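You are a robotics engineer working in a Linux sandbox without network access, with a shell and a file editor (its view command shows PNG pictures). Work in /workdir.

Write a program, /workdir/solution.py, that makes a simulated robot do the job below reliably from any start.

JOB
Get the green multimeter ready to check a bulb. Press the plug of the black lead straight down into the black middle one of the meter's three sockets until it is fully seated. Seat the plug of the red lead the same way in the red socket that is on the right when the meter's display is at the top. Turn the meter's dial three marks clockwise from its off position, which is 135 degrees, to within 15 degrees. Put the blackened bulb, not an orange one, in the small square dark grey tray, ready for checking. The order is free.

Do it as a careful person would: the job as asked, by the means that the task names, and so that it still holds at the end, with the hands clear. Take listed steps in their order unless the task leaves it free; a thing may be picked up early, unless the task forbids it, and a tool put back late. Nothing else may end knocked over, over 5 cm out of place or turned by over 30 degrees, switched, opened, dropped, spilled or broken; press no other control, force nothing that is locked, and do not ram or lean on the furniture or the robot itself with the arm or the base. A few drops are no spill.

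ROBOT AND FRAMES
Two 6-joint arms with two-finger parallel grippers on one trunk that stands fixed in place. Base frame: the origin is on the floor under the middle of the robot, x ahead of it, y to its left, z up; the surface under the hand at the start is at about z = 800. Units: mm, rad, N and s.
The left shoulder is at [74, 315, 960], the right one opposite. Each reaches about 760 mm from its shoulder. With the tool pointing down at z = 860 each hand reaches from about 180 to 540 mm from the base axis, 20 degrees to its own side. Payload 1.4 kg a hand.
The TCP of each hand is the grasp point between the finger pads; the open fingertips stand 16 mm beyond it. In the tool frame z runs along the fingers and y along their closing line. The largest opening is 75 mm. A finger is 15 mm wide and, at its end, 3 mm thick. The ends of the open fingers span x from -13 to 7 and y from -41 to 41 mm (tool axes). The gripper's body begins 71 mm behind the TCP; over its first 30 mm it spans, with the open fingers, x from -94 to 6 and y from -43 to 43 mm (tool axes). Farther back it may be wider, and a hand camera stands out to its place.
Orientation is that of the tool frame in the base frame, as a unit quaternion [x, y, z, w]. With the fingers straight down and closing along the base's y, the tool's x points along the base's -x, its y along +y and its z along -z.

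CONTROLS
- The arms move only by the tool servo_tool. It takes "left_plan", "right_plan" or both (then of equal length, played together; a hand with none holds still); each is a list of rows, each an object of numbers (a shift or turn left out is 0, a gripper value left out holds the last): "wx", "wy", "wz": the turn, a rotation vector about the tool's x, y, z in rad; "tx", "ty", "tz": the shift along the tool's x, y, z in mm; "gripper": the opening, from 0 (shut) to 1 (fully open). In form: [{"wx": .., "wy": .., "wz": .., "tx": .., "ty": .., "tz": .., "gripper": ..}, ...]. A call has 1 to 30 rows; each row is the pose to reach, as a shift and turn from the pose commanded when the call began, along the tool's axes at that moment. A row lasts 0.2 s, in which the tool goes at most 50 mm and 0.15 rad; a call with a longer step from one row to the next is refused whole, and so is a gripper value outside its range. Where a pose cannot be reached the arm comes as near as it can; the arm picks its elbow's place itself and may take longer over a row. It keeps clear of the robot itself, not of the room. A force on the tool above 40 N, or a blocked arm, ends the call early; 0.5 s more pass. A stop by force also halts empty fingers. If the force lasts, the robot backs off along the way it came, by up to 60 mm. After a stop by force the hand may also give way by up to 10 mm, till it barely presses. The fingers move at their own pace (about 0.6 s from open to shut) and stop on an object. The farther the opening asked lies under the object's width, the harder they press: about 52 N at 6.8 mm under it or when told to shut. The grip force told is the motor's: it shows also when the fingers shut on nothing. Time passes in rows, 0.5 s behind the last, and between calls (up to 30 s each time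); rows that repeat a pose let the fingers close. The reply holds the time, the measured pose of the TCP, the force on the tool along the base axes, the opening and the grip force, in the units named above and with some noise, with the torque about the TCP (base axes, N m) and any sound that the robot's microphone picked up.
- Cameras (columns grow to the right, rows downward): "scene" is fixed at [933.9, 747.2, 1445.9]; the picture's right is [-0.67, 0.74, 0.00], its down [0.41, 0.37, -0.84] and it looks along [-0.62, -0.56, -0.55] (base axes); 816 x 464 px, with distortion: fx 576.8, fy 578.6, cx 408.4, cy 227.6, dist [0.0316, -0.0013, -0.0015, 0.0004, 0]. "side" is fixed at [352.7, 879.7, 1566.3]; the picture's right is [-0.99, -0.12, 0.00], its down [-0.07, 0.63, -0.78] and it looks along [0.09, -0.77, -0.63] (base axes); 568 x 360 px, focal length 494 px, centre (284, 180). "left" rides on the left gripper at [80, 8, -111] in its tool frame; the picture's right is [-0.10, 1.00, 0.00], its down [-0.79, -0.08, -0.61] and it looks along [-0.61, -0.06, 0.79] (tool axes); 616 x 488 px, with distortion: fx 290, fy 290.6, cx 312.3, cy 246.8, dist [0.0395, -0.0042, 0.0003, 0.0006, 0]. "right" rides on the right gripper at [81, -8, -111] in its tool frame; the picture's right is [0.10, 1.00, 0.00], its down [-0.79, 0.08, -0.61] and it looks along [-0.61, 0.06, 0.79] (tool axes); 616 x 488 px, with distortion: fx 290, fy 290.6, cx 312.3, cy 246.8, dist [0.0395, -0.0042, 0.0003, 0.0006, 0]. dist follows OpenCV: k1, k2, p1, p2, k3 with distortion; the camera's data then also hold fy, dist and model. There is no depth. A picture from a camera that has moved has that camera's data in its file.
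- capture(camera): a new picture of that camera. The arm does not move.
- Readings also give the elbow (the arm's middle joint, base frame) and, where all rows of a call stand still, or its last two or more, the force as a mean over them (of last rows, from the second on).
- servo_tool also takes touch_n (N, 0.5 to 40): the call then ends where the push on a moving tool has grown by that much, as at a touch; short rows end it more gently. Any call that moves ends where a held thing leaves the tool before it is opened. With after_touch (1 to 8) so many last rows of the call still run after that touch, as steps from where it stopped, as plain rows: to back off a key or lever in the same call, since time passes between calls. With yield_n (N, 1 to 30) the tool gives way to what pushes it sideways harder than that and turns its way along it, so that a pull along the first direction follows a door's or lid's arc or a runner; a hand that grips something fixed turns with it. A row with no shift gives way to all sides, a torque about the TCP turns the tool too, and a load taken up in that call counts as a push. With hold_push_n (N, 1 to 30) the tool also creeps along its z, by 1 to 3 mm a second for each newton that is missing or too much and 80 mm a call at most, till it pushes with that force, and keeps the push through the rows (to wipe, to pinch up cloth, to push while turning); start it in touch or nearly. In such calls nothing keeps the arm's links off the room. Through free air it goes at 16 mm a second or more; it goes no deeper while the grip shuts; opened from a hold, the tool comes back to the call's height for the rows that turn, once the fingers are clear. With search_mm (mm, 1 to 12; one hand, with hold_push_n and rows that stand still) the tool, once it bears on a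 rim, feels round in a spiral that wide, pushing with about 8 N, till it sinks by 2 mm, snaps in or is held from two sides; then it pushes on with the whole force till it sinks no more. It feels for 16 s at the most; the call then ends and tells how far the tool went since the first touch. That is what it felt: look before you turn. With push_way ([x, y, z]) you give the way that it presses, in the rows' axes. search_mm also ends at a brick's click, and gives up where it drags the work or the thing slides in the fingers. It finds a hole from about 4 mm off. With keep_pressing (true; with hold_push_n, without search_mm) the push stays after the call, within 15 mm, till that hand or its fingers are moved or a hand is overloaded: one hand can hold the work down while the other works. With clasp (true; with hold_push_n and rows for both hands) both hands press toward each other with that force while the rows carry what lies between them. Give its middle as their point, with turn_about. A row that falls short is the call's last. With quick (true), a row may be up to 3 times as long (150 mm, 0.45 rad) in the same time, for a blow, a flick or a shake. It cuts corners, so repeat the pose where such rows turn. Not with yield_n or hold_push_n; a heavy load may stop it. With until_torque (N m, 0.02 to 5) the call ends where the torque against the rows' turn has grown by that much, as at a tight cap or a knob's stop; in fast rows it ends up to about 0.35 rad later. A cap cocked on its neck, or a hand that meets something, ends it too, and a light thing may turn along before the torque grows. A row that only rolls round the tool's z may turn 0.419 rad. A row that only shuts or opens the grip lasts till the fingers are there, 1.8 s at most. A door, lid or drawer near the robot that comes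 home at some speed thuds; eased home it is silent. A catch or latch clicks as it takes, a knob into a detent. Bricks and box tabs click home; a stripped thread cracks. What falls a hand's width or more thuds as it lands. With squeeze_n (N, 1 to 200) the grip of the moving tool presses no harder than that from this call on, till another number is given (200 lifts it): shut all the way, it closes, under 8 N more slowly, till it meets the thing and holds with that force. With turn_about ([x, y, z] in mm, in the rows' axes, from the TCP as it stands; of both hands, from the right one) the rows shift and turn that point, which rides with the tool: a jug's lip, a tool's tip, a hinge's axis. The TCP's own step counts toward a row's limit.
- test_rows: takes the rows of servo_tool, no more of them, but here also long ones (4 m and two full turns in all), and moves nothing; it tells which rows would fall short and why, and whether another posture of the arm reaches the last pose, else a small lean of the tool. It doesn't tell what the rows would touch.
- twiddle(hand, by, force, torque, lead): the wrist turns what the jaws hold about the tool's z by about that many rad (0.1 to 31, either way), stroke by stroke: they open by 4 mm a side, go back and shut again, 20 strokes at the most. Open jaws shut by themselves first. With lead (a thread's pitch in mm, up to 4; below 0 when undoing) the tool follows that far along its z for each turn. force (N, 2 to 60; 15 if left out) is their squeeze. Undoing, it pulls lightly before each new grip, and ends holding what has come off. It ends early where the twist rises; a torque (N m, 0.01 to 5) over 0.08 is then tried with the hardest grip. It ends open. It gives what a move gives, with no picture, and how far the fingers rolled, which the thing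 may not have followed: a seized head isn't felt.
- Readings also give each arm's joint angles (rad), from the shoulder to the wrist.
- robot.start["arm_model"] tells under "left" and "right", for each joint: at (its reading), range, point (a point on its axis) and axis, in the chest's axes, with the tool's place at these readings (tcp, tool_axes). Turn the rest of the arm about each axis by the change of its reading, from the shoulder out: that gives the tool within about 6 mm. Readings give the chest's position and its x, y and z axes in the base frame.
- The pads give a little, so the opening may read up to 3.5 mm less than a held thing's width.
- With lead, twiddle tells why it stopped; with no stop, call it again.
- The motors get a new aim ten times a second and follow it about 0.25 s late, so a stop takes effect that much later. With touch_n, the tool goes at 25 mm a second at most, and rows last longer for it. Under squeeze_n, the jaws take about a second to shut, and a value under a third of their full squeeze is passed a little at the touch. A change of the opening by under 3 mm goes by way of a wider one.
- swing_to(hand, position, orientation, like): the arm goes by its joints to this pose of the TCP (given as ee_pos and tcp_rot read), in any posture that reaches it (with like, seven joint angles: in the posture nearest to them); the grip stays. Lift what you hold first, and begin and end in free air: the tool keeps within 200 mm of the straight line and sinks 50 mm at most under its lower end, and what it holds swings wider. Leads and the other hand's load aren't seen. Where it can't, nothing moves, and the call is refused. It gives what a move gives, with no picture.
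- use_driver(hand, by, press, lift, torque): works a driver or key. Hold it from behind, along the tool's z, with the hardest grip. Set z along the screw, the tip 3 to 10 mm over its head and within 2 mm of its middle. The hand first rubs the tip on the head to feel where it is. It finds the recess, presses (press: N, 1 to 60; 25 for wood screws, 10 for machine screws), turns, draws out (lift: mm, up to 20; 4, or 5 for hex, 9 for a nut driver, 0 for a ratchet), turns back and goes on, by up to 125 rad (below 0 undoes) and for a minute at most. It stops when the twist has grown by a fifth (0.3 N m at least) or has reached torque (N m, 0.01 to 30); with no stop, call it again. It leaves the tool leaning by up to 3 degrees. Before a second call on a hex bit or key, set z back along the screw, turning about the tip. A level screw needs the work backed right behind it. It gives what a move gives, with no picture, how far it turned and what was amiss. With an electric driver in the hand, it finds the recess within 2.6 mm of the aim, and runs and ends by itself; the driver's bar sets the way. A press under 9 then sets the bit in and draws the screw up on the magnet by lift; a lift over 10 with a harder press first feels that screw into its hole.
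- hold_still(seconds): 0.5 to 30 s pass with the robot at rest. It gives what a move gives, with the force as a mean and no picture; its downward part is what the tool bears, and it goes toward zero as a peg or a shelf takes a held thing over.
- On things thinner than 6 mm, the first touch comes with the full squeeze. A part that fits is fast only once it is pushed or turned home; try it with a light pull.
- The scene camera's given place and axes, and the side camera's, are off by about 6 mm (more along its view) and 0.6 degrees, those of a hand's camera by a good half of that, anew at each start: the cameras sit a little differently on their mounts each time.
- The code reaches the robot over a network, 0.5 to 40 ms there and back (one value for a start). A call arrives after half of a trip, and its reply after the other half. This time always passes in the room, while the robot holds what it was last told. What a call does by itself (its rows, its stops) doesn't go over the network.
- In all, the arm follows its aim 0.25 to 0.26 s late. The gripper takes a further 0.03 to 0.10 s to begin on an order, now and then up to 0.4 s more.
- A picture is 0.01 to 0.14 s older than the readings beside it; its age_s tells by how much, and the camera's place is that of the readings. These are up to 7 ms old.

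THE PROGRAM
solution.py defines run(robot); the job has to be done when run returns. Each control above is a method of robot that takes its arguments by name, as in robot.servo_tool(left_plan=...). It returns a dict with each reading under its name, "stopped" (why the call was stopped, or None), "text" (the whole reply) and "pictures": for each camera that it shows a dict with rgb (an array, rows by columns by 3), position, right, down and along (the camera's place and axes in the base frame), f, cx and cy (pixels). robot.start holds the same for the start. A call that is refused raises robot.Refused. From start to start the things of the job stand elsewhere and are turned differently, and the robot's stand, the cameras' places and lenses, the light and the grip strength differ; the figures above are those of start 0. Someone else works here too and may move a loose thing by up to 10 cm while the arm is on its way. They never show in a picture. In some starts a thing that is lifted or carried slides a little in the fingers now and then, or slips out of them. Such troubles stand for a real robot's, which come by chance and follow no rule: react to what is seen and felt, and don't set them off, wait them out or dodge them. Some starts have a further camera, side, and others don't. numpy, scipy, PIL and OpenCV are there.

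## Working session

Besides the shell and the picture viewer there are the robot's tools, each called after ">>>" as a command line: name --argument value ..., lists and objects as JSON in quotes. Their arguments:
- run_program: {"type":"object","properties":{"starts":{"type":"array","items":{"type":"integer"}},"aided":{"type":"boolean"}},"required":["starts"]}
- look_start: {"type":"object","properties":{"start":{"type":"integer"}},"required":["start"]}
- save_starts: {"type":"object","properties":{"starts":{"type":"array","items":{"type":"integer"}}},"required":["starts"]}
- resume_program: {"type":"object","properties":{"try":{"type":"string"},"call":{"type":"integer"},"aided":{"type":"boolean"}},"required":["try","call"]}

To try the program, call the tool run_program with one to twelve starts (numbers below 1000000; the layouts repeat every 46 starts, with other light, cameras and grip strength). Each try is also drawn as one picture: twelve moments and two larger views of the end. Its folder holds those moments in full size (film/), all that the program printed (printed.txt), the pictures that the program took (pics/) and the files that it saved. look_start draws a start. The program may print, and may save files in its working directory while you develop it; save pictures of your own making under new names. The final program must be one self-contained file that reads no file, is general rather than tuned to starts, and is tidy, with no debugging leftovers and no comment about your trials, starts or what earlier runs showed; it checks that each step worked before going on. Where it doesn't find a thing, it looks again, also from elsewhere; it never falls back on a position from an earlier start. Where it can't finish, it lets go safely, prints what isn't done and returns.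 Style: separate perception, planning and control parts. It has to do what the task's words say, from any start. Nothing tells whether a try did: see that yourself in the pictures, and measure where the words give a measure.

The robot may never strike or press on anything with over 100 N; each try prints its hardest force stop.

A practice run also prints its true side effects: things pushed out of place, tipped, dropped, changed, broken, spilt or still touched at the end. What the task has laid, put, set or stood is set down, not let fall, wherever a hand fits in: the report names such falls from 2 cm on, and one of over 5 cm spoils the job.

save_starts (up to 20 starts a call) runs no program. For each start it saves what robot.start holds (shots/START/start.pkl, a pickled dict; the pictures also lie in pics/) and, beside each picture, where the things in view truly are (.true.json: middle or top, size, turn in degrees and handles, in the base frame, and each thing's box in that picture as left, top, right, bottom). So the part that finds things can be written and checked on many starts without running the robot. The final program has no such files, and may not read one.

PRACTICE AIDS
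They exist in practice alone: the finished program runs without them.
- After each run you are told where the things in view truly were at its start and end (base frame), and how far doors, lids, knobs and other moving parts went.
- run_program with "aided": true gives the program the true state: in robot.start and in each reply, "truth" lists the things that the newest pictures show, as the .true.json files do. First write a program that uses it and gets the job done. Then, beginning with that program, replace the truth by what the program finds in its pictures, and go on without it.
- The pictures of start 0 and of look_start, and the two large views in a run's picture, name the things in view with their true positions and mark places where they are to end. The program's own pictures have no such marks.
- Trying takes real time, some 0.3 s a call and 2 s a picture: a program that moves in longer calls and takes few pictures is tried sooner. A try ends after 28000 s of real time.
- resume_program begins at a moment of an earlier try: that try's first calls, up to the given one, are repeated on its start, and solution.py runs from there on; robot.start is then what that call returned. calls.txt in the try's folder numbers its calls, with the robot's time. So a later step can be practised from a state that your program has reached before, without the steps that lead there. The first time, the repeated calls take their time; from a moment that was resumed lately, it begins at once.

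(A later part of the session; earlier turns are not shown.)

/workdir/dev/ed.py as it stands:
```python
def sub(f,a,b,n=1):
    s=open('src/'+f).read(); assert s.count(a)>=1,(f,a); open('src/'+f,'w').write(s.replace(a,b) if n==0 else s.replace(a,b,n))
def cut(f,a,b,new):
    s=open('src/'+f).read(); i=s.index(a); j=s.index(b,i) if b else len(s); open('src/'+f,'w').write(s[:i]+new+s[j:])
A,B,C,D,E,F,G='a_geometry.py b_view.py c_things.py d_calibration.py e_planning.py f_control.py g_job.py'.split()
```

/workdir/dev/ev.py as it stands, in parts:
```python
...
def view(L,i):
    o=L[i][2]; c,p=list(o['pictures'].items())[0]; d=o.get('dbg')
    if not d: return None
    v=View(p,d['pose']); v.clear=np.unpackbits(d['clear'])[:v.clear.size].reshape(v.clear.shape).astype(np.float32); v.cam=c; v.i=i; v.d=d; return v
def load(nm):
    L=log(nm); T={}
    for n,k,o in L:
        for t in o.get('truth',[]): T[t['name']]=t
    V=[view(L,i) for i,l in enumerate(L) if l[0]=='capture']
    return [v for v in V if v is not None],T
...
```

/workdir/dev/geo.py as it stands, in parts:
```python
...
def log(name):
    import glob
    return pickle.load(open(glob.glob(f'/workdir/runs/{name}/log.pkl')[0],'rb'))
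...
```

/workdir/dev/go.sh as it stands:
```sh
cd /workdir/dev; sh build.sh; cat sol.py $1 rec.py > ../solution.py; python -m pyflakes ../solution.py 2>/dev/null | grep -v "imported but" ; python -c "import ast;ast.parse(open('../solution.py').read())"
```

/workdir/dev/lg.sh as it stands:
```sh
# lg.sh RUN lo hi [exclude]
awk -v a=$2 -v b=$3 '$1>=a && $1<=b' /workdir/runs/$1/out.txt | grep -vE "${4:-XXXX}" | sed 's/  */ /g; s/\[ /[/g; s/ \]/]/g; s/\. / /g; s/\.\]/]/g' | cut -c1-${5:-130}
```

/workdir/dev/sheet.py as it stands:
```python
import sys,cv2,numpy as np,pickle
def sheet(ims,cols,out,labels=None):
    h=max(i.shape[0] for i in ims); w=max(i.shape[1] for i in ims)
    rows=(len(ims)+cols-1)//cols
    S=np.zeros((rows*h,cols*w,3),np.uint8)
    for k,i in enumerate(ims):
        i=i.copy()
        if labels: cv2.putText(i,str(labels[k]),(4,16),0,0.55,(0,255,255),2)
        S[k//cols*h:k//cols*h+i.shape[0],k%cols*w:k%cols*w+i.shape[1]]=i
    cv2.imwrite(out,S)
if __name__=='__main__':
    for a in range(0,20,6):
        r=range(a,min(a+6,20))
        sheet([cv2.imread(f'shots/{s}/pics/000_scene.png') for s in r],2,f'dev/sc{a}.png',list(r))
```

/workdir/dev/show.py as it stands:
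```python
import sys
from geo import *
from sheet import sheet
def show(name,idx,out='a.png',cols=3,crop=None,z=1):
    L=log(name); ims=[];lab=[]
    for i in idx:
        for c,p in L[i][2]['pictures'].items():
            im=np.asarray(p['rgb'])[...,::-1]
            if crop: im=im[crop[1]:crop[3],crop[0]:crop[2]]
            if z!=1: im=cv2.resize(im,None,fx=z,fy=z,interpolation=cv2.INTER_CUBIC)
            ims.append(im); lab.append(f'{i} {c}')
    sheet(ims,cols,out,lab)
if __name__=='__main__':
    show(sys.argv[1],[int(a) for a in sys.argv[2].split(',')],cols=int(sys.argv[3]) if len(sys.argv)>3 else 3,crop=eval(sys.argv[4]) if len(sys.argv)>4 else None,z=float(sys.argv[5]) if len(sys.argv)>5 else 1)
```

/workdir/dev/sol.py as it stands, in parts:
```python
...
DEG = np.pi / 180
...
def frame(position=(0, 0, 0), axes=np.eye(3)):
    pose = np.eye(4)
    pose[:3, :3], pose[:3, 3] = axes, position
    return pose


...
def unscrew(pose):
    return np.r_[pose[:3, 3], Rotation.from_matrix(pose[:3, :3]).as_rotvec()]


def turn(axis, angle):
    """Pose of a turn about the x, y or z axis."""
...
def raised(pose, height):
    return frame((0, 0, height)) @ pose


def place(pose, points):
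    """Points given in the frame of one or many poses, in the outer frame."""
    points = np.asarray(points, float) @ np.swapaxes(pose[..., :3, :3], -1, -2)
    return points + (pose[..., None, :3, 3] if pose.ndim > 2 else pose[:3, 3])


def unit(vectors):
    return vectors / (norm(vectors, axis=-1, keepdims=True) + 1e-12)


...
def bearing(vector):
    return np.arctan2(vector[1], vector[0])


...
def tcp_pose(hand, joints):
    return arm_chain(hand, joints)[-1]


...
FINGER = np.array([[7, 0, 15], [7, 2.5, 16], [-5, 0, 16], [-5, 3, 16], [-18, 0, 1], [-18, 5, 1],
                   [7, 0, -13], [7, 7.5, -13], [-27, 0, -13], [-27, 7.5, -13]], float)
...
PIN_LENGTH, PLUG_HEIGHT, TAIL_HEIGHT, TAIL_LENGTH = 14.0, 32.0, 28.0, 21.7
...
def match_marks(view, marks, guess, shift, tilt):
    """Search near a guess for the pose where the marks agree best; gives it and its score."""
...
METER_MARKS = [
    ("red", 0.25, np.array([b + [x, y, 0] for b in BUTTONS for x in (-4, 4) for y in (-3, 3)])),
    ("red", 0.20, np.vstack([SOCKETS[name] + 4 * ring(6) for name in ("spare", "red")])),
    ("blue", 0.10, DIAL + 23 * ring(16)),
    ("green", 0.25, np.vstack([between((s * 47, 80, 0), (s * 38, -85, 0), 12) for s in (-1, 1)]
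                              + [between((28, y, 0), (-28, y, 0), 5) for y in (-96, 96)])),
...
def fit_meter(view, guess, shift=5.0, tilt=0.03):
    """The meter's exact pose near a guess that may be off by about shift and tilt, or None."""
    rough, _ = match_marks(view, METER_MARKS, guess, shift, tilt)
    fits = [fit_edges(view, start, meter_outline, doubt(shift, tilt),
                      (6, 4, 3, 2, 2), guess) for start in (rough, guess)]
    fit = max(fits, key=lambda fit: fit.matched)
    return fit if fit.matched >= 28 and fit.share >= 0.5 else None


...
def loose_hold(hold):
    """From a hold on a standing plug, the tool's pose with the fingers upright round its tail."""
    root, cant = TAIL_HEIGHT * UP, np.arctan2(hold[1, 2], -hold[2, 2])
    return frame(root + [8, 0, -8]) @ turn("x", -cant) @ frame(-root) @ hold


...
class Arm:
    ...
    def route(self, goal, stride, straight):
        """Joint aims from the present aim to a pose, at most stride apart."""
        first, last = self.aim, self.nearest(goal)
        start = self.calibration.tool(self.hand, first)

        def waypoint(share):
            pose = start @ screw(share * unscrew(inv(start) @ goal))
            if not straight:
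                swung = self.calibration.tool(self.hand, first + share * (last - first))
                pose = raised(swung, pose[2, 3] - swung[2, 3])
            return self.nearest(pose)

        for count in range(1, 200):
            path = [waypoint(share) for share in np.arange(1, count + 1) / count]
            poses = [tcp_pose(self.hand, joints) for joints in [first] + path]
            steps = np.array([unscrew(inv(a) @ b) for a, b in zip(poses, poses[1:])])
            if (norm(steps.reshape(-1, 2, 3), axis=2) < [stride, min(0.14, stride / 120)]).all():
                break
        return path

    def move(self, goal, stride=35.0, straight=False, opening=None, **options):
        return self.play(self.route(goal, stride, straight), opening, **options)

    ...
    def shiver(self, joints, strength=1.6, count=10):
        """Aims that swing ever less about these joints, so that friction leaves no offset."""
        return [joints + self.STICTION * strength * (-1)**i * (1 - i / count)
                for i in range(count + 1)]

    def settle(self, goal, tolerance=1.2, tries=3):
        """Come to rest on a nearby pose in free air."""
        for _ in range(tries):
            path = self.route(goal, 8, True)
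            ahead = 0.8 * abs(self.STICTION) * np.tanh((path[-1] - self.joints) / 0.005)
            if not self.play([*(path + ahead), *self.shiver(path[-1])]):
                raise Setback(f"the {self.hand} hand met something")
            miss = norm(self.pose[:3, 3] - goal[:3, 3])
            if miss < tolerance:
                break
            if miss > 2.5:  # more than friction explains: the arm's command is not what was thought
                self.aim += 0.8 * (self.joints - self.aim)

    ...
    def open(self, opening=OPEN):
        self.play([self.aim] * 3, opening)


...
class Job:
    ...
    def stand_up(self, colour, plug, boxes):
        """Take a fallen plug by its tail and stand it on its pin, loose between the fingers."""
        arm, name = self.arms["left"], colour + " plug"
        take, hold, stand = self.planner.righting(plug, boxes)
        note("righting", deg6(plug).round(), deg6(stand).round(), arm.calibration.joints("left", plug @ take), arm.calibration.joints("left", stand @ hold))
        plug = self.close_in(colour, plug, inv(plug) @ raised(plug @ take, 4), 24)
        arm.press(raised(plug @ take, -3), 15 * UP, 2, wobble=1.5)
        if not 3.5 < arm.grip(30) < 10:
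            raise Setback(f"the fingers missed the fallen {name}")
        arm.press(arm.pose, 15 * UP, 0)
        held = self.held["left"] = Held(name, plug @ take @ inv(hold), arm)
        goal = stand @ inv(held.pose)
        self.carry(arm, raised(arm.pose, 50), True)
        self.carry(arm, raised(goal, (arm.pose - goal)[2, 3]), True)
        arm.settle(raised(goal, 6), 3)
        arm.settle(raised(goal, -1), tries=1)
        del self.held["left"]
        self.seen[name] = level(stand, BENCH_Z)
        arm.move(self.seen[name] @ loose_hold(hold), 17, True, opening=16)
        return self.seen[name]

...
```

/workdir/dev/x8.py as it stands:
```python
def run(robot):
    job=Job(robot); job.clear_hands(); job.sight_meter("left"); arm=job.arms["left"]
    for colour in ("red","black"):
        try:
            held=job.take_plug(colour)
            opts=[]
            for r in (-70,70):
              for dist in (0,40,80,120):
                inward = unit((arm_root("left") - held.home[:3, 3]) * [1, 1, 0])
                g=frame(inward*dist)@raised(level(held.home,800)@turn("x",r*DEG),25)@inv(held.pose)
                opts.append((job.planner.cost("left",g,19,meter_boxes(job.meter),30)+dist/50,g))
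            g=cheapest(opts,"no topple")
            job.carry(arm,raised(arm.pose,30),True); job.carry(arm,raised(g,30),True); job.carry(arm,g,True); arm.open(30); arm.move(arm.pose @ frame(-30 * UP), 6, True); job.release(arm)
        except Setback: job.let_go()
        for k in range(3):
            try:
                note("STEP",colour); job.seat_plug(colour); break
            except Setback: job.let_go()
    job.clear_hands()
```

View /workdir/dev/a.png

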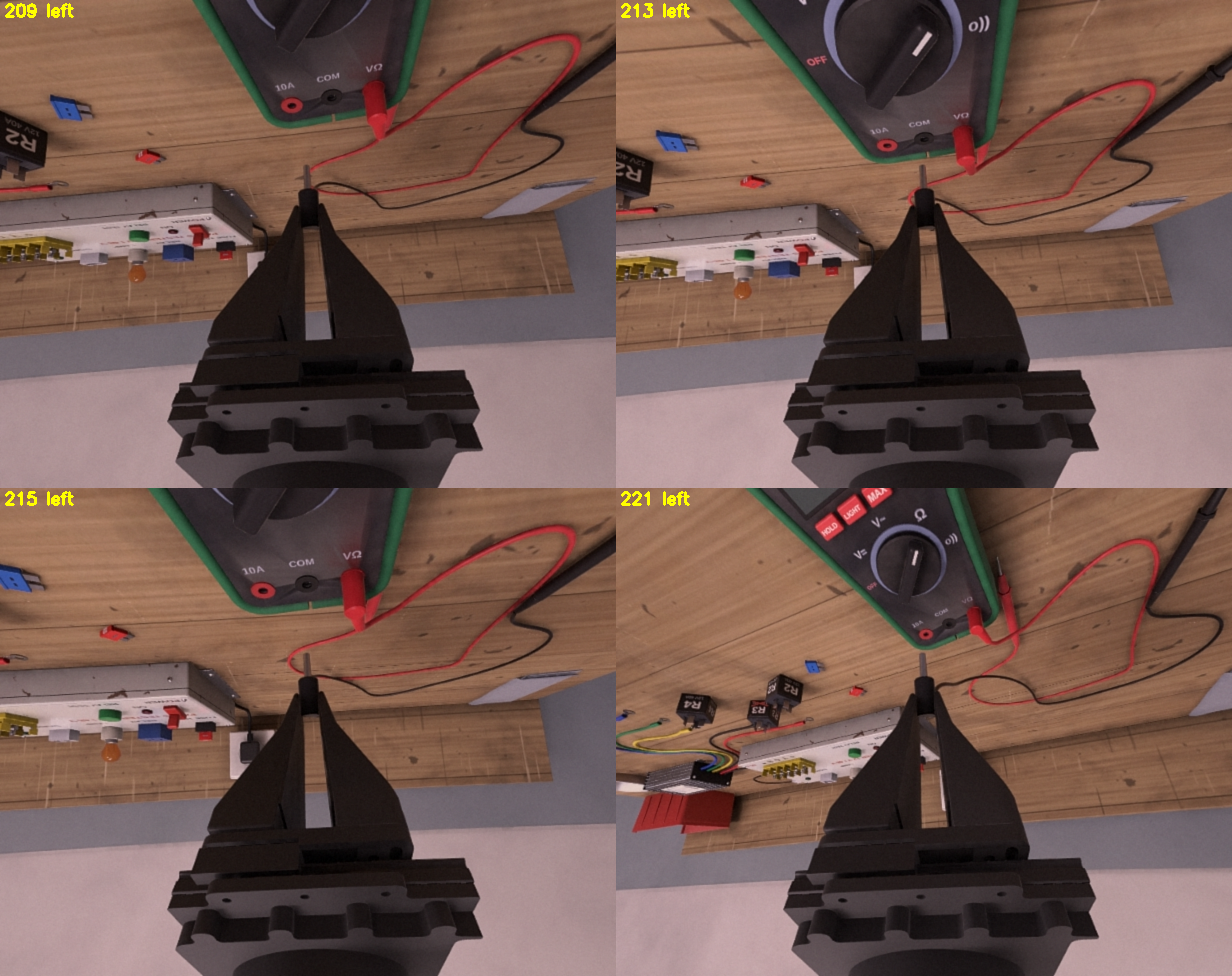

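```bash
cd /workdir/dev; cat geo.py | head -30; cat > k1.py <<'EOF'
import sys,pickle
from sol import *
np.set_printoptions(suppress=True,precision=1,linewidth=200)
L=pickle.load(open(f'../runs/{sys.argv[1]}/log.pkl','rb'))
R={}
for i,(n,k,o) in enumerate(L):
    R.update({a:b for a,b in o.items() if a.startswith(('left_','right_'))}) if n!='capture' else 0
    if 'dbg' in o and 'tool' in o['dbg'] and int(sys.argv[2])<=i<=int(sys.argv[3]):
        d=o['dbg'];h=k['camera']
        T=frame(R[h+'_ee_pos'],Rotation.from_quat(R[h+'_tcp_rot']).as_matrix())
        e=d['tool']@inv(T)
        print(i,h,'read',T[:3,3],'corr',(d['tool']-T)[:3,3],unscrew(e)[3:]/DEG,'meter',d['meter'][:2,3],round(bearing(d['meter'][:,0])/DEG,1),'res',None if d['seen'] is None else unscrew(inv(d['meter'])@d['tool']@d['seen'])/[1,1,1,DEG,DEG,DEG])
EOF
python k1.py 022_start654 160 230
```

```text
import numpy as np, cv2, pickle, json, os
from scipy.spatial.transform import Rotation as Rot
def project(p,P):
    P=np.asarray(P,float)
    d=P-np.asarray(p['position'])
    z=d@np.asarray(p['along']); x=d@np.asarray(p['right'])/z; y=d@np.asarray(p['down'])/z
    k1,k2,p1,p2,k3=p.get('dist',[0]*5)
    r=x*x+y*y; g=1+k1*r+k2*r*r+k3*r**3
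    xd=x*g+2*p1*x*y+p2*(r+2*x*x); yd=y*g+p1*(r+2*y*y)+2*p2*x*y
    return np.stack([p['f']*xd+p['cx'],p.get('fy',p['f'])*yd+p['cy']],-1)
def ortho(p,x0,x1,y0,y1,z,s=1.0):
    X,Y=np.meshgrid(np.arange(x1,x0,-s),np.arange(y1,y0,-s),indexing='ij')
    uv=project(p,np.stack([X,Y,np.full_like(X,z,dtype=float)],-1)).astype(np.float32)-0.5
    return cv2.remap(p['rgb'],uv[...,0],uv[...,1],cv2.INTER_CUBIC)
def start(s): return pickle.load(open(f'/workdir/shots/{s}/start.pkl','rb'))
def log(name):
    import glob
    return pickle.load(open(glob.glob(f'/workdir/runs/{name}/log.pkl')[0],'rb'))
def pics(L,cams=('left','right')):
    return [(i,c,p) for i,(n,k,o) in enumerate(L) if n=='capture' for c,p in o['pictures'].items() if c in cams]
def meas(o,h):
    T=np.eye(4); T[:3,3]=o[h+'_ee_pos']; T[:3,:3]=Rot.from_quat(o[h+'_tcp_rot']).as_matrix(); return T
163 left read [633.2 130.7 859.8] corr [  4.8 -11.6   5.1] [ 0.3 -1.  -5.4] meter [571.2  91.7] 93.4 res [ 1.3  3.2 -0.4  0.3  0.2  1. ]
165 left read [631.3 131.  851. ] corr [  4.7 -11.5   5.2] [ 0.3 -1.  -5.4] meter [571.2  91.7] 93.4 res [ 1.8  4.8 -2.1  0.7  0.1  0.9]
167 left read [630.5 132.2 850.1] corr [  4.8 -11.5   5.1] [ 0.3 -1.  -5.4] meter [571.2  91.7] 93.4 res [ 3.2  5.6 -2.6  1.  -0.1  0.7]
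173 left read [572.4 101.2 902.4] corr [  6.4 -10.6   4.8] [-0.6 -2.6 -5.9] meter [566.9  91.7] 94.8 res [ 0.  0.  0.  0.  0. -0.]
176 left read [639.2 319.7 893.5] corr [11.4 -7.6  7.2] [ 0.7 -4.4 -5.2] meter [566.8  91.7] 94.9 res [-0.8 -0.1 -0.4 -0.1 -0.1 -0.2]
178 left read [652.3 277.7 897. ] corr [  7.7 -10.1   4.2] [ 0.  -0.8 -5.1] meter [566.8  91.7] 94.9 res None
181 left read [515.8 280.6 902.8] corr [13.1 -9.2  0.9] [-2.  -3.2 -5.5] meter [566.7  91.9] 95.0 res [ 0.   0.   0.  -0.   0.1  0. ]
183 left read [524.7 288.5 911.6] corr [ 9.7 -8.8  1.8] [-1.8 -2.5 -5.5] meter [566.7  91.9] 95.0 res None
185 left read [535.3 291.7 884.4] corr [ 9.2 -7.4  7.8] [ 1.2 -4.4 -5.5] meter [566.7  91.9] 95.0 res [ 0.   0.   0.  -0.  -0.   0.1]
187 left read [535.7 291.9 843.6] corr [11.2 -7.4  7. ] [ 1.  -4.3 -5.2] meter [566.5  92. ] 95.2 res [ 1.4  1.1  0.2 -0.  -0.4  0.9]
189 left read [534.8 289.3 816.2] corr [11.2 -7.5  7. ] [ 1.  -4.2 -5.3] meter [566.5  92. ] 95.2 res None
198 left read [534.7 279.6 830.5] corr [12.7 -8.1  8.5] [ 0.5 -5.1 -5.1] meter [571.5  75.4] 94.8 res [-0.1 -0.  -0.   0.  -0.   0. ]
200 left read [520.7 287.7 827.8] corr [12.4 -7.   8.2] [ 0.7 -4.7 -5.1] meter [571.9  73.5] 94.7 res [-5.2 -1.2 -0.3 -0.1  0.1 -0.2]
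203 left read [510.6 291.  824.6] corr [12.5 -6.7  8.1] [ 0.7 -4.8 -5. ] meter [571.9  73.5] 94.7 res None
205 left read [510.9 292.5 824.8] corr [12.5 -6.7  8.2] [ 0.7 -4.8 -5. ] meter [571.9  73.5] 94.7 res None
209 left read [636.   93.9 907.4] corr [  6.2 -12.1   4.2] [-0.3 -1.8 -5.3] meter [570.5  90.5] 95.3 res [ 0.5 -0.1  0.5  0.4  0.6 -0.4]
213 left read [633.5 106.6 909. ] corr [ -1.   -7.7 -10.7] [ 1.2  0.7 -5.5] meter [573.2  93.9] 95.3 res [ 0.   0.1  0.1 -0.   0.2 -0. ]
215 left read [645.4 109.5 898.1] corr [ -1.2  -7.7 -10.8] [ 1.3  0.6 -5.5] meter [573.2  93.9] 95.3 res None
218 left read [582.  101.8 920.4] corr [-0.2 -7.3 -9.8] [ 0.3 -0.1 -5.7] meter [573.2  93.9] 95.3 res None
221 left read [569.9 116.8 947.7] corr [ 10.7 -11.6   6.9] [-1.2 -3.3 -6.3] meter [570.8  93.7] 94.5 res [-0.3 -0.4 -1.  -0.2  0.3  0.1]
225 left read [632.5 113.4 905.2] corr [  8.  -11.3   5.4] [ 0.3 -2.  -6.3] meter [570.1  93.8] 94.2 res [ 0.2  0.5  0.  -0.2  0.3 -0.1]
227 left read [633.  112.1 882.5] corr [  6.8 -10.6   5.6] [ 0.4 -1.7 -6.2] meter [570.  94.] 94.2 res [ 0.  -0.  -0.1 -0.   0.1 -0. ]
229 left read [633.8 111.3 873.4] corr [  6.4 -11.4   5.7] [ 0.4 -1.7 -6.3] meter [570.   94.1] 94.2 res [ 0. -0. -0.  0.  0.  0.]
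```

```bash
cd /workdir/dev; cat > k2.py <<'EOF'
import sys,pickle
from sol import *
np.set_printoptions(suppress=True,precision=2,linewidth=200)
L=pickle.load(open(f'../runs/{sys.argv[1]}/log.pkl','rb'))
for i in range(int(sys.argv[2]),int(sys.argv[3])+1):
    n,k,o=L[i]
    rows=k.get('left_plan')
    print(i,n,o['clock'],o['left_ee_pos'],o['left_joint angles'],o['left_contact_force'],[t['centre'] for t in o.get('truth',[]) if 'black lead' in t['name']], rows and (len(rows),np.array(list(rows[-1].values()))),[p.get('age_s') for p in o['pictures'].values()])
EOF
python k2.py 022_start654 207 217; python k2.py 022_start654 196 200; python show.py 022_start654 198,200 2
```

```text
207 servo_tool 338.7 [611.1, 104.4, 958.5] [0.398, 1.054, 0.0, 0.398, 1.098, 1.869, 0.375] [3.6, -1.5, 0.9] [[631.0, 101.0, 972.0]] (16, array([-123.96, -132.57,  118.85,   -0.38,    0.06,   -0.34])) []
208 servo_tool 340.8 [636.0, 93.9, 907.4] [0.4, 1.134, 0.0, 0.466, 0.922, 1.874, 0.377] [-1.5, 0.1, 1.1] [[644.0, 96.0, 892.0]] (8, array([ 25.37, -10.87,  65.61,   0.  ,   0.  ,  -0.  ])) []
196 servo_tool 317.2 [525.0, 285.3, 820.7] [0.246, 0.721, 0.0, 2.388, -1.176, 1.962, -1.077] [0.0, -1.3, -0.9] [[525.0, 291.0, 821.0]] (12, array([ 2.3 , -6.23,  2.26,  0.  ,  0.  ,  0.  ])) []
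197 servo_tool 319.5 [534.7, 279.6, 830.5] [-0.063, 0.536, 0.0, 1.902, 0.035, 1.154, -0.431] [-7.2, -2.4, 1.6] [[523.0, 289.0, 816.0]] (9, array([-10.04,   5.43,   7.35,   0.79,   0.04,  -0.82,   0.21])) []Traceback (most recent call last):
  File "/workdir/dev/k2.py", line 8, in <module>
    print(i,n,o['clock'],o['left_ee_pos'],o['left_joint angles'],o['left_contact_force'],[t['centre'] for t in o.get('truth',[]) if 'black lead' in t['name']], rows and (len(rows),np.array(list(rows[-1].values()))),[p.get('age_s') for p in o['pictures'].values()])
              ~^^^^^^^^^
KeyError: 'clock'
Traceback (most recent call last):
  File "/workdir/dev/k2.py", line 8, in <module>
    print(i,n,o['clock'],o['left_ee_pos'],o['left_joint angles'],o['left_contact_force'],[t['centre'] for t in o.get('truth',[]) if 'black lead' in t['name']], rows and (len(rows),np.array(list(rows[-1].values()))),[p.get('age_s') for p in o['pictures'].values()])
              ~^^^^^^^^^
KeyError: 'clock'
```

View /workdir/dev/a.png

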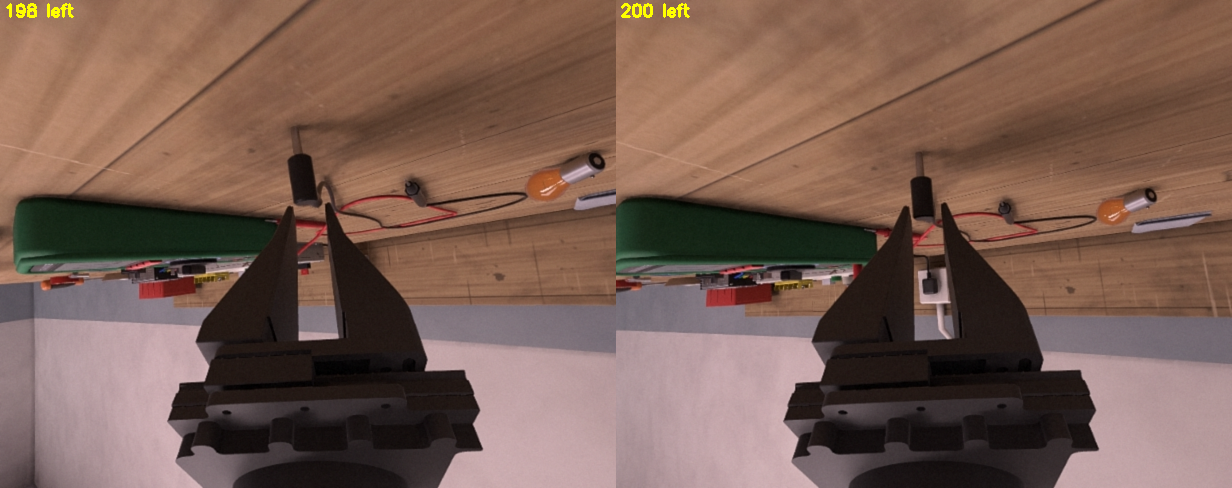

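```bash
cd /workdir/dev; sed -i 's/    rows=k.get/    if n=="capture": print(i,[(p.get("age_s"),p["position"]) for p in o["pictures"].values()],[t["centre"] for t in o.get("truth",[]) if "black lead" in t["name"]]); continue\n    rows=k.get/' k2.py; python k2.py 022_start654 207 217
```

```text
207 servo_tool 338.7 [611.1, 104.4, 958.5] [0.398, 1.054, 0.0, 0.398, 1.098, 1.869, 0.375] [3.6, -1.5, 0.9] [[631.0, 101.0, 972.0]] (16, array([-123.96, -132.57,  118.85,   -0.38,    0.06,   -0.34])) []
208 servo_tool 340.8 [636.0, 93.9, 907.4] [0.4, 1.134, 0.0, 0.466, 0.922, 1.874, 0.377] [-1.5, 0.1, 1.1] [[644.0, 96.0, 892.0]] (8, array([ 25.37, -10.87,  65.61,   0.  ,   0.  ,  -0.  ])) []
209 [(0.045, array([503.7,  91.7, 943.1]))] [[644.0, 96.0, 892.0]]
210 servo_tool 341.7 [633.3, 96.0, 904.0] [0.398, 1.185, 0.0, 0.368, 0.995, 1.873, 0.377] [-2.5, 1.1, -0.2] [[647.0, 95.0, 903.0]] (1, array([-6.23,  0.96, -7.47,  0.  , -0.  , -0.  ])) []
211 servo_tool 342.7 [636.3, 105.6, 901.9] [0.382, 1.031, 0.0, 0.698, 0.771, 1.876, 0.38] [-0.3, -0.7, -2.3] [[627.0, 113.0, 861.0]] (2, array([ 5.11, 15.47,  6.5 , -0.01, -0.  , -0.03])) []
212 servo_tool 343.4 [633.5, 106.6, 909.0] [0.382, 1.012, 0.0, 0.705, 0.782, 1.876, 0.382] [-15.4, 6.1, -2.6] [[633.0, 110.0, 878.0]] (1, array([-0., -0.,  0.,  0.,  0.,  0.])) []
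213 [(0.032, array([500.8, 101.7, 941.9]))] [[633.0, 110.0, 878.0]]
214 servo_tool 346.7 [645.4, 109.5, 898.1] [0.368, 1.037, 0.0, 0.714, 0.721, 1.871, 0.387] [-4.9, 1.8, -0.9] [[656.0, 111.0, 884.0]] (13, array([-6.11, -1.95,  8.94,  0.02, -0.04, -0.02])) []
215 [(0.038, array([511.8, 103.3, 927.8]))] [[656.0, 111.0, 884.0]]
216 servo_tool 347.8 [644.3, 110.2, 913.1] [0.368, 1.054, 0.0, 0.618, 0.808, 1.871, 0.387] [-4.2, 1.9, -1.7] [[654.0, 112.0, 899.0]] (2, array([-12.59,  -0.23, -14.86,  -0.  ,  -0.  ,   0.  ])) []
217 servo_tool 349.1 [582.0, 101.8, 920.4] [0.374, 0.895, 0.0, 0.815, 0.913, 1.632, 0.105] [13.1, -5.3, 1.6] [[591.0, 100.0, 903.0]] (4, array([ 45.44,  -2.25, -51.11,   0.21,   0.21,   0.32])) []
```

```bash
cd /workdir/dev; cat > k3.py <<'EOF'
import sys,pickle,glob
from sol import *
np.set_printoptions(suppress=True,precision=2,linewidth=200)
rows=[]
for f in sorted(glob.glob('../runs/01[89]_*/log.pkl')+glob.glob('../runs/02[12]_*/log.pkl')):
    L=pickle.load(open(f,'rb')); R={}; prev=None
    for i,(n,k,o) in enumerate(L):
        R.update({a:b for a,b in o.items() if a.startswith(('left_','right_'))}) if n!='capture' else 0
        d=o.get('dbg',{})
        if 'tool' in d:
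            if d['seen'] is not None and prev is not None:
                e=place(inv(d['meter']),d['pose'][:3,3])
                rows.append((unit(e)[2],norm(e),R[k['camera']+'_gripper_width']<11,norm((d['meter']-prev)[:3,3]),norm((d['tool']@d['seen']-d['meter'])[:3,3]),f.split('/')[2],i))
            prev=d['meter']
for lo,hi in((-1,.05),(.05,.1),(.1,.15),(.15,.2),(.2,.25),(.25,.3),(.3,.4),(.4,1)):
    for hold in(0,1):
        r=np.array([x[:5] for x in rows if lo<=x[0]<hi and x[2]==hold],float)
        if len(r): print(lo,hi,hold,len(r),'jump',np.percentile(r[:,3],[50,90,100]),'res',np.percentile(r[:,4],[50,90,100]))
print([(round(x[0],2),round(x[1]),round(x[3]),x[5][:3]+x[5][9:],x[6]) for x in rows if x[3]>8 and x[6]>12])
EOF
python k3.py
```

```text
0.05 0.1 0 11 jump [ 0.07 10.14 17.29] res [ 4.24  8.41 10.48]
0.05 0.1 1 2 jump [0. 0. 0.] res [4.64 6.58 7.06]
0.1 0.15 0 15 jump [0.05 0.23 9.26] res [1.73 2.59 4.15]
0.1 0.15 1 2 jump [0. 0. 0.] res [ 7.94 11.87 12.85]
0.15 0.2 0 13 jump [0.04 0.06 0.82] res [1.18 2.27 5.43]
0.15 0.2 1 4 jump [0. 0. 0.] res [1.13 2.2  2.57]
0.2 0.25 0 9 jump [0.05 0.33 0.87] res [1.4  3.33 4.14]
0.2 0.25 1 2 jump [0. 0. 0.] res [2.93 4.35 4.7 ]
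0.25 0.3 0 20 jump [0.05 0.2  0.82] res [1.13 2.96 4.4 ]
0.25 0.3 1 3 jump [0. 0. 0.] res [5.02 6.12 6.4 ]
0.3 0.4 0 59 jump [0.13 1.14 4.23] res [0.66 2.98 5.25]
0.3 0.4 1 59 jump [0.   0.   0.01] res [4.4  6.2  7.47]
0.4 1 0 618 jump [ 0.18  1.46 85.62] res [0.1  1.12 4.71]
0.4 1 1 390 jump [ 0.01  0.26 17.07] res [0.24 3.42 7.58]
[(np.float64(0.79), 200, 17, '01823', 36), (np.float64(0.14), 221, 9, '01831', 85), (np.float64(0.47), 234, 11, '01831', 94), (np.float64(0.5), 344, 16, '01868', 337), (np.float64(0.69), 214, 11, '019490', 38), (np.float64(0.92), 183, 11, '019616', 66), (np.float64(0.6), 192, 22, '019654', 66), (np.float64(0.81), 215, 86, '019654', 95), (np.float64(0.58), 197, 81, '019654', 429), (np.float64(0.75), 198, 8, '019816', 36), (np.float64(0.79), 200, 12, '019875', 47), (np.float64(0.91), 187, 11, '021616', 51), (np.float64(0.59), 193, 23, '021654', 63), (np.float64(0.81), 215, 80, '021654', 93), (np.float64(0.1), 298, 10, '021654', 207), (np.float64(0.58), 197, 78, '021654', 570), (np.float64(0.6), 194, 23, '022654', 64), (np.float64(0.82), 212, 84, '022654', 91), (np.float64(0.06), 311, 17, '022654', 198), (np.float64(0.87), 124, 17, '022654', 209), (np.float64(0.58), 201, 81, '022654', 261)]
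```

```bash
cd /workdir/dev; cat > e.py <<'EOF'
from ed import *
sub(C,'''    rough, _ = match_marks(view, METER_MARKS, guess, shift, tilt)
''','''    if unit(view.eye - guess[:3, 3])[2] < 0.17:  # its face is seen edge-on
        return None
    rough, _ = match_marks(view, METER_MARKS, guess, shift, tilt)
''')
sub(F,'"""Joint aims from the present aim to a pose, at most stride apart."""','"""Joint aims from the present aim to a pose, at most stride apart and slowing down."""')
cut(F,'''            path = [waypoint(share) for share in np.arange(1''','''    def move(''','''            shares = np.sin(np.linspace(0, np.pi / 2, count + 1)[1:])
            path = [first, *map(waypoint, shares)]
            poses = [tcp_pose(self.hand, joints) for joints in path]
            steps = np.array([unscrew(inv(a) @ b) for a, b in zip(poses, poses[1:])])
            if ((norm(steps.reshape(-1, 2, 3), axis=2) < [stride, min(0.12, stride / 120)]).all()
                    and np.abs(np.diff(path, axis=0))[:, :3].max() < stride / 150):
                break
        return path[1:]

''')
sub(F,'def settle(self, goal, tolerance=1.2, tries=3):','def settle(self, goal, tolerance=1.2, tries=3, stride=8.0, opening=None):')
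sub(F,'path = self.route(goal, 8, True)','path = self.route(goal, stride, True)')
sub(F,'*self.shiver(path[-1])]):','*self.shiver(path[-1])], opening):')
sub(E,'''    return frame(root + [8, 0, -8]) @ turn("x", -cant) @ frame(-root) @ hold''','''    upright = frame(root + [8, 0, 0]) @ turn("x", -cant) @ frame(-root) @ hold
    return raised(upright, PIN_LENGTH - place(upright, FINGER)[:, 2].min())''')
sub(G,'arm.move(self.seen[name] @ loose_hold(hold), 17, True, opening=16)','arm.settle(self.seen[name] @ loose_hold(hold), 4, stride=15, opening=17)')
EOF
python e.py; sh go.sh x8.py
```

```text
(no output)
```

>>> run_program --starts '[46,49,53,58]' --aided true

```text
start 46: the program ran to its end; ended at 465 s after 219 calls; force stops 0; side effects: none; picture: runs/023_start46/film.png
truly, at the start (base frame, mm): black lead plug middle [605.0, 369.0, 816.0], turned -24.0 degrees; green multimeter middle [460.0, 123.0, 819.0], turned 42.0 degrees; red lead plug middle [507.0, 274.0, 816.0], turned -31.0 degrees; green multimeter dial middle [471.0, 110.0, 843.0], turned to 0.0 degrees (shut 0.0, open 180.0); blackened bulb middle [580.0, -101.0, 811.0], turned -90.0 degrees; small tray middle [405.0, -157.0, 810.0], turned -170.0 degrees; green multimeter rel button middle [461.0, 159.0, 840.0], slid to -0.0 (shut 0.0, open 2.0); green multimeter max button middle [449.0, 148.0, 840.0], slid to -0.0 (shut 0.0, open 2.0); green multimeter light button middle [436.0, 137.0, 840.0], slid to -0.0 (shut 0.0, open 2.0); green multimeter hold button middle [423.0, 125.0, 840.0], slid to -0.0 (shut 0.0, open 2.0); blue ring lug middle [641.0, -376.0, 803.0], turned -85.0 degrees; relay middle [660.0, -250.0, 820.0], turned -40.0 degrees; left bench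 drawer middle [505.0, 140.0, 684.0], slid to 0.0 (shut 0.0, open 320.0); black bench probe middle [678.0, 266.0, 805.0], turned 174.0 degrees; right bench drawer middle [505.0, -540.0, 684.0], slid to 0.0 (shut 0.0, open 320.0); indicator bulb middle [707.0, 382.0, 811.0], turned -50.0 degrees
truly, at the end (base frame, mm): black lead plug middle [505.0, 59.0, 841.0], turned -49.0 degrees; green multimeter middle [460.0, 123.0, 819.0], turned 42.0 degrees; red lead plug middle [536.0, 78.0, 841.0], turned 76.0 degrees; green multimeter dial middle [471.0, 110.0, 843.0], turned to 0.0 degrees (shut 0.0, open 180.0); blackened bulb middle [580.0, -101.0, 811.0], turned -90.0 degrees; small tray middle [405.0, -157.0, 810.0], turned -170.0 degrees; green multimeter rel button middle [461.0, 159.0, 840.0], slid to -0.0 (shut 0.0, open 2.0); green multimeter max button middle [448.0, 148.0, 840.0], slid to -0.0 (shut 0.0, open 2.0); green multimeter light button middle [436.0, 137.0, 840.0], slid to -0.0 (shut 0.0, open 2.0); green multimeter hold button middle [423.0, 126.0, 840.0], slid to -0.0 (shut 0.0, open 2.0); right bench drawer middle [505.0, -540.0, 684.0], slid to 0.0 (shut 0.0, open 320.0); blue ring lug middle [641.0, -376.0, 803.0], turned -85.0 degrees; relay middle [660.0, -250.0, 820.0], turned -40.0 degrees; left bench drawer middle [505.0, 140.0, 684.0], slid to 0.0 (shut 0.0, open 320.0); socket wrench middle [665.0, -584.0, 806.0], turned -81.0 degrees; black bench probe middle [671.0, 275.0, 805.0], turned 170.0 degrees
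truly, parts that move: green multimeter dial turns from 0 (shut) to 180 (open) degrees: 0 at the start, 0 to 0 on the way, 0 at the end; green multimeter rel button slides from 0 (shut) to 2 (open) mm: -0 at the start, -0 to -0 on the way, -0 at the end; green multimeter max button slides from 0 (shut) to 2 (open) mm: -0 at the start, -0 to -0 on the way, -0 at the end; green multimeter light button slides from 0 (shut) to 2 (open) mm: -0 at the start, -0 to -0 on the way, -0 at the end; green multimeter hold button slides from 0 (shut) to 2 (open) mm: -0 at the start, -0 to -0 on the way, -0 at the end; left bench drawer slides from 0 (shut) to 320 (open) mm: 0 at the start, 0 to 0 on the way, 0 at the end; right bench drawer slides from 0 (shut) to 320 (open) mm: 0 at the start, 0 to 0 on the way, 0 at the end

start 49: the program ran to its end; ended at 841 s after 416 calls; force stops 0; side effects: none; picture: runs/023_start49/film.png
truly, at the start (base frame, mm): black lead plug middle [457.0, 222.0, 816.0], turned -109.0 degrees; green multimeter middle [445.0, 82.0, 819.0], turned -92.0 degrees; red lead plug middle [563.0, 175.0, 816.0], turned 123.0 degrees; green multimeter dial middle [428.0, 83.0, 843.0], turned to 0.0 degrees (shut 0.0, open 180.0); blackened bulb middle [530.0, -151.0, 811.0], turned -90.0 degrees; small tray middle [420.0, -127.0, 810.0], turned -29.0 degrees; green multimeter hold button middle [472.0, 107.0, 840.0], slid to -0.0 (shut 0.0, open 2.0); relay middle [610.0, -300.0, 820.0], turned -40.0 degrees; green multimeter light button middle [471.0, 90.0, 840.0], slid to -0.0 (shut 0.0, open 2.0); green multimeter max button middle [471.0, 73.0, 840.0], slid to -0.0 (shut 0.0, open 2.0); blue ring lug middle [591.0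, -426.0, 803.0], turned -85.0 degrees; green multimeter rel button middle [470.0, 56.0, 840.0], slid to -0.0 (shut 0.0, open 2.0); black bench probe middle [628.0, 216.0, 805.0], turned 174.0 degrees; green ring lug middle [625.0, -414.0, 803.0], turned -89.0 degrees; indicator bulb middle [657.0, 332.0, 811.0], turned -50.0 degrees; black bench lead middle [646.0, 224.0, 803.0]
truly, at the end (base frame, mm): black lead plug middle [367.0, 100.0, 841.0], turned 174.0 degrees; green multimeter middle [444.0, 86.0, 819.0], turned -94.0 degrees; red lead plug middle [372.0, 69.0, 841.0], turned 81.0 degrees; green multimeter dial middle [427.0, 87.0, 843.0], turned to 0.0 degrees (shut 0.0, open 180.0); blackened bulb middle [530.0, -151.0, 811.0], turned -90.0 degrees; small tray middle [420.0, -127.0, 810.0], turned -29.0 degrees; blue ring lug middle [591.0, -426.0, 803.0], turned -85.0 degrees; green multimeter hold button middle [472.0, 109.0, 840.0], slid to -0.0 (shut 0.0, open 2.0); relay middle [610.0, -300.0, 820.0], turned -40.0 degrees; green multimeter light button middle [471.0, 92.0, 840.0], slid to -0.0 (shut 0.0, open 2.0); green ring lug middle [625.0, -414.0, 803.0], turned -89.0 degrees; green multimeter max button middle [469.0, 75.0, 840.0], slid to -0.0 (shut 0.0, open 2.0); right bench drawer middle [455.0, -590.0, 684.0], slid to 0.0 (shut 0.0, open 320.0); indicator bulb middle [657.0, 332.0, 811.0], turned -50.0 degrees; black bench lead middle [603.0, 190.0, 814.0]; green multimeter rel button middle [468.0, 59.0, 840.0], slid to -0.0 (shut 0.0, open 2.0)
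truly, parts that move: green multimeter dial turns from 0 (shut) to 180 (open) degrees: 0 at the start, 0 to 0 on the way, 0 at the end; green multimeter hold button slides from 0 (shut) to 2 (open) mm: -0 at the start, -0 to -0 on the way, -0 at the end; green multimeter light button slides from 0 (shut) to 2 (open) mm: -0 at the start, -0 to -0 on the way, -0 at the end; green multimeter max button slides from 0 (shut) to 2 (open) mm: -0 at the start, -0 to -0 on the way, -0 at the end; green multimeter rel button slides from 0 (shut) to 2 (open) mm: -0 at the start, -0 to -0 on the way, -0 at the end; left bench drawer slides from 0 (shut) to 320 (open) mm: 0 at the start, 0 to 0 on the way, 0 at the end; right bench drawer slides from 0 (shut) to 320 (open) mm: 0 at the start, 0 to 0 on the way, 0 at the end

start 53: the program ran to its end; ended at 360 s after 160 calls; force stops 0; side effects: none; picture: runs/023_start53/film.png
truly, at the start (base frame, mm): 
truly, at the end (base frame, mm): black lead plug middle [447.0, -39.0, 841.0], turned 180.0 degrees; green multimeter middle [468.0, 28.0, 819.0], turned -16.0 degrees; red lead plug middle [477.0, -53.0, 841.0], turned 89.0 degrees; green multimeter dial middle [463.0, 11.0, 843.0], turned to 0.0 degrees (shut 0.0, open 180.0); blackened bulb middle [580.0, -151.0, 811.0], turned -90.0 degrees; small tray middle [480.0, -231.0, 810.0], turned 19.0 degrees; green multimeter hold button middle [451.0, 60.0, 840.0], slid to -0.0 (shut 0.0, open 2.0); blue ring lug middle [641.0, -426.0, 803.0], turned -85.0 degrees; green multimeter light button middle [467.0, 55.0, 840.0], slid to -0.0 (shut 0.0, open 2.0); right bench drawer middle [505.0, -590.0, 684.0], slid to 0.0 (shut 0.0, open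 320.0); green multimeter max button middle [483.0, 51.0, 840.0], slid to -0.0 (shut 0.0, open 2.0); relay middle [660.0, -300.0, 820.0], turned -40.0 degrees; green ring lug middle [675.0, -414.0, 803.0], turned -89.0 degrees; green multimeter rel button middle [499.0, 46.0, 840.0], slid to -0.0 (shut 0.0, open 2.0); yellow ring lug middle [709.0, -402.0, 803.0], turned -93.0 degrees
truly, parts that move: green multimeter dial turns from 0 (shut) to 180 (open) degrees: 0 at the start, 0 to 0 on the way, 0 at the end; green multimeter hold button slides from 0 (shut) to 2 (open) mm: -0 at the start, -0 to -0 on the way, -0 at the end; green multimeter light button slides from 0 (shut) to 2 (open) mm: -0 at the start, -0 to -0 on the way, -0 at the end; right bench drawer slides from 0 (shut) to 320 (open) mm: 0 at the start, 0 to 0 on the way, 0 at the end; green multimeter max button slides from 0 (shut) to 2 (open) mm: -0 at the start, -0 to -0 on the way, -0 at the end; green multimeter rel button slides from 0 (shut) to 2 (open) mm: -0 at the start, -0 to -0 on the way, -0 at the end; left bench drawer slides from 0 (shut) to 320 (open) mm: 0 at the start, 0 to 0 on the way, 0 at the end

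start 58: the program ran to its end; ended at 292 s after 136 calls; force stops 0; side effects: none; picture: runs/023_start58/film.png
truly, at the start (base frame, mm): 
truly, at the end (base frame, mm): black lead plug middle [566.0, 5.0, 841.0], turned 69.0 degrees; green multimeter middle [485.0, 33.0, 819.0], turned 71.0 degrees; red lead plug middle [558.0, 31.0, 841.0], turned -108.0 degrees; green multimeter dial middle [501.0, 27.0, 843.0], turned to 0.0 degrees (shut 0.0, open 180.0); blackened bulb middle [480.0, -101.0, 811.0], turned -90.0 degrees; small tray middle [349.0, -197.0, 810.0], turned 56.0 degrees; blue ring lug middle [541.0, -376.0, 803.0], turned -85.0 degrees; green ring lug middle [575.0, -364.0, 803.0], turned -89.0 degrees; right bench drawer middle [405.0, -540.0, 684.0], slid to 0.0 (shut 0.0, open 320.0); indicator bulb middle [607.0, 382.0, 811.0], turned -50.0 degrees; black bench probe middle [577.0, 266.0, 805.0], turned 176.0 degrees; relay middle [560.0, -250.0, 820.0], turned -40.0 degrees; yellow ring lug middle [609.0, -352.0, 803.0], turned -93.0 degrees; socket wrench middle [565.0, -584.0, 806.0], turned -81.0 degrees; green multimeter rel button middle [468.0, 65.0, 840.0], slid to -0.0 (shut 0.0, open 2.0); blue phase wire middle [623.0, -479.0, 804.0]
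truly, parts that move: green multimeter dial turns from 0 (shut) to 180 (open) degrees: 0 at the start, 0 to 0 on the way, 0 at the end; green multimeter rel button slides from 0 (shut) to 2 (open) mm: -0 at the start, -0 to -0 on the way, -0 at the end; green multimeter max button slides from 0 (shut) to 2 (open) mm: -0 at the start, -0 to -0 on the way, -0 at the end; green multimeter light button slides from 0 (shut) to 2 (open) mm: -0 at the start, -0 to -0 on the way, -0 at the end; green multimeter hold button slides from 0 (shut) to 2 (open) mm: -0 at the start, -0 to -0 on the way, -0 at the end; tester power switch turns from -16 (shut) to 16 (open) degrees: -16 at the start, -16 to -16 on the way, -16 at the end; right bench drawer slides from 0 (shut) to 320 (open) mm: 0 at the start, 0 to 0 on the way, 0 at the end
```

```bash
cd /workdir/dev; for s in 46 49 53 58; do echo == $s; sh lg.sh 023_start$s 0 999 XXX 110 | grep -E "SETBACK|righting|REGRASP|STEP|CRASH|grip left|plug grasp|expected|thud"; done
```

```text
== 46
13 plug grasp lean 25 skew 20 trail 0 tail -122 cost 2.91
21 grip left 8.7 52.3
22 SETBACK no topple
32 STEP red
38 plug grasp lean 21 skew 20 trail 0 tail -132 cost 3.83
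46 grip left 8.7 52.6
90 plug grasp lean 41 skew 0 trail -180 tail -114 cost 8.18
100 grip left 8.7 52.0
109 STEP black
115 plug grasp lean 41 skew 0 trail -180 tail -114 cost 8.23
122 grip left 8.7 52.3
== 49
13 plug grasp lean 29 skew 0 trail 0 tail 34 cost 1.2
21 grip left 8.8 60.1
31 STEP red
37 plug grasp lean 29 skew 0 trail 0 tail 34 cost 1.19
46 grip left 8.8 59.7
74 plug grasp lean 25 skew 0 trail 180 tail 162 cost 3.42
82 grip left 8.8 59.6
91 STEP black
97 righting [471 215 803 -33 -56 -151] [478 231 800 -0 -0 -166] [0.1 0.7 1.6 0.6 0.6 -0.4] [-0.2 0.4 1.9 0.3 -
106 grip left 9.0 36.0
112 plug grasp lean 25 skew 0 trail -180 tail -166 cost 8.73
118 grip left 6.2 60.2
118 REGRASP
125 righting [482 219 803 -30 -52 -153] [489 234 800 -0 -0 -166] [0.1 0.7 1.6 0.6 0.5 -0.4] [-0.2 0.5 1.9 0.3 
133 grip left 9.2 31.1
139 plug grasp lean 29 skew 0 trail 180 tail 194 cost 3.44
146 grip left 8.8 59.3
357 SETBACK the black plug did not find its socket
365 STEP black
371 plug grasp lean 29 skew 0 trail 180 tail 170 cost 3.43
378 grip left 8.8 60.3
== 53
13 plug grasp lean 33 skew 0 trail 0 tail -16 cost 1.66
22 grip left 9.0 57.3
31 STEP red
37 righting [579 140 803 -78 -2 -25] [430 204 800 0 0 -46] [-0.2 0.7 1.6 0 0.2 -0.1] [-0.7 0.6 2.5 -1 -0.8 0.9
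46 grip left 5.9 47.5
52 plug grasp lean 33 skew 0 trail 0 tail -46 cost 1.53
58 grip left 9.0 56.9
89 plug grasp lean 37 skew 0 trail 180 tail 119 cost 3.31
96 grip left 9.0 57.0
107 STEP black
113 plug grasp lean 33 skew 0 trail 180 tail 131 cost 3.19
122 grip left 9.0 56.7
== 58
13 plug grasp lean 33 skew 0 trail -180 tail -201 cost 11.85
20 grip left 8.9 50.0
28 STEP red
34 plug grasp lean 29 skew 0 trail -180 tail -219 cost 11.91
43 grip left 8.9 49.8
76 plug grasp lean 33 skew 0 trail 0 tail -64 cost 1.81
85 grip left 8.9 50.0
86 SETBACK no topple
94 STEP black
100 plug grasp lean 33 skew 0 trail 0 tail -63 cost 1.8
107 grip left 8.9 50.1
```

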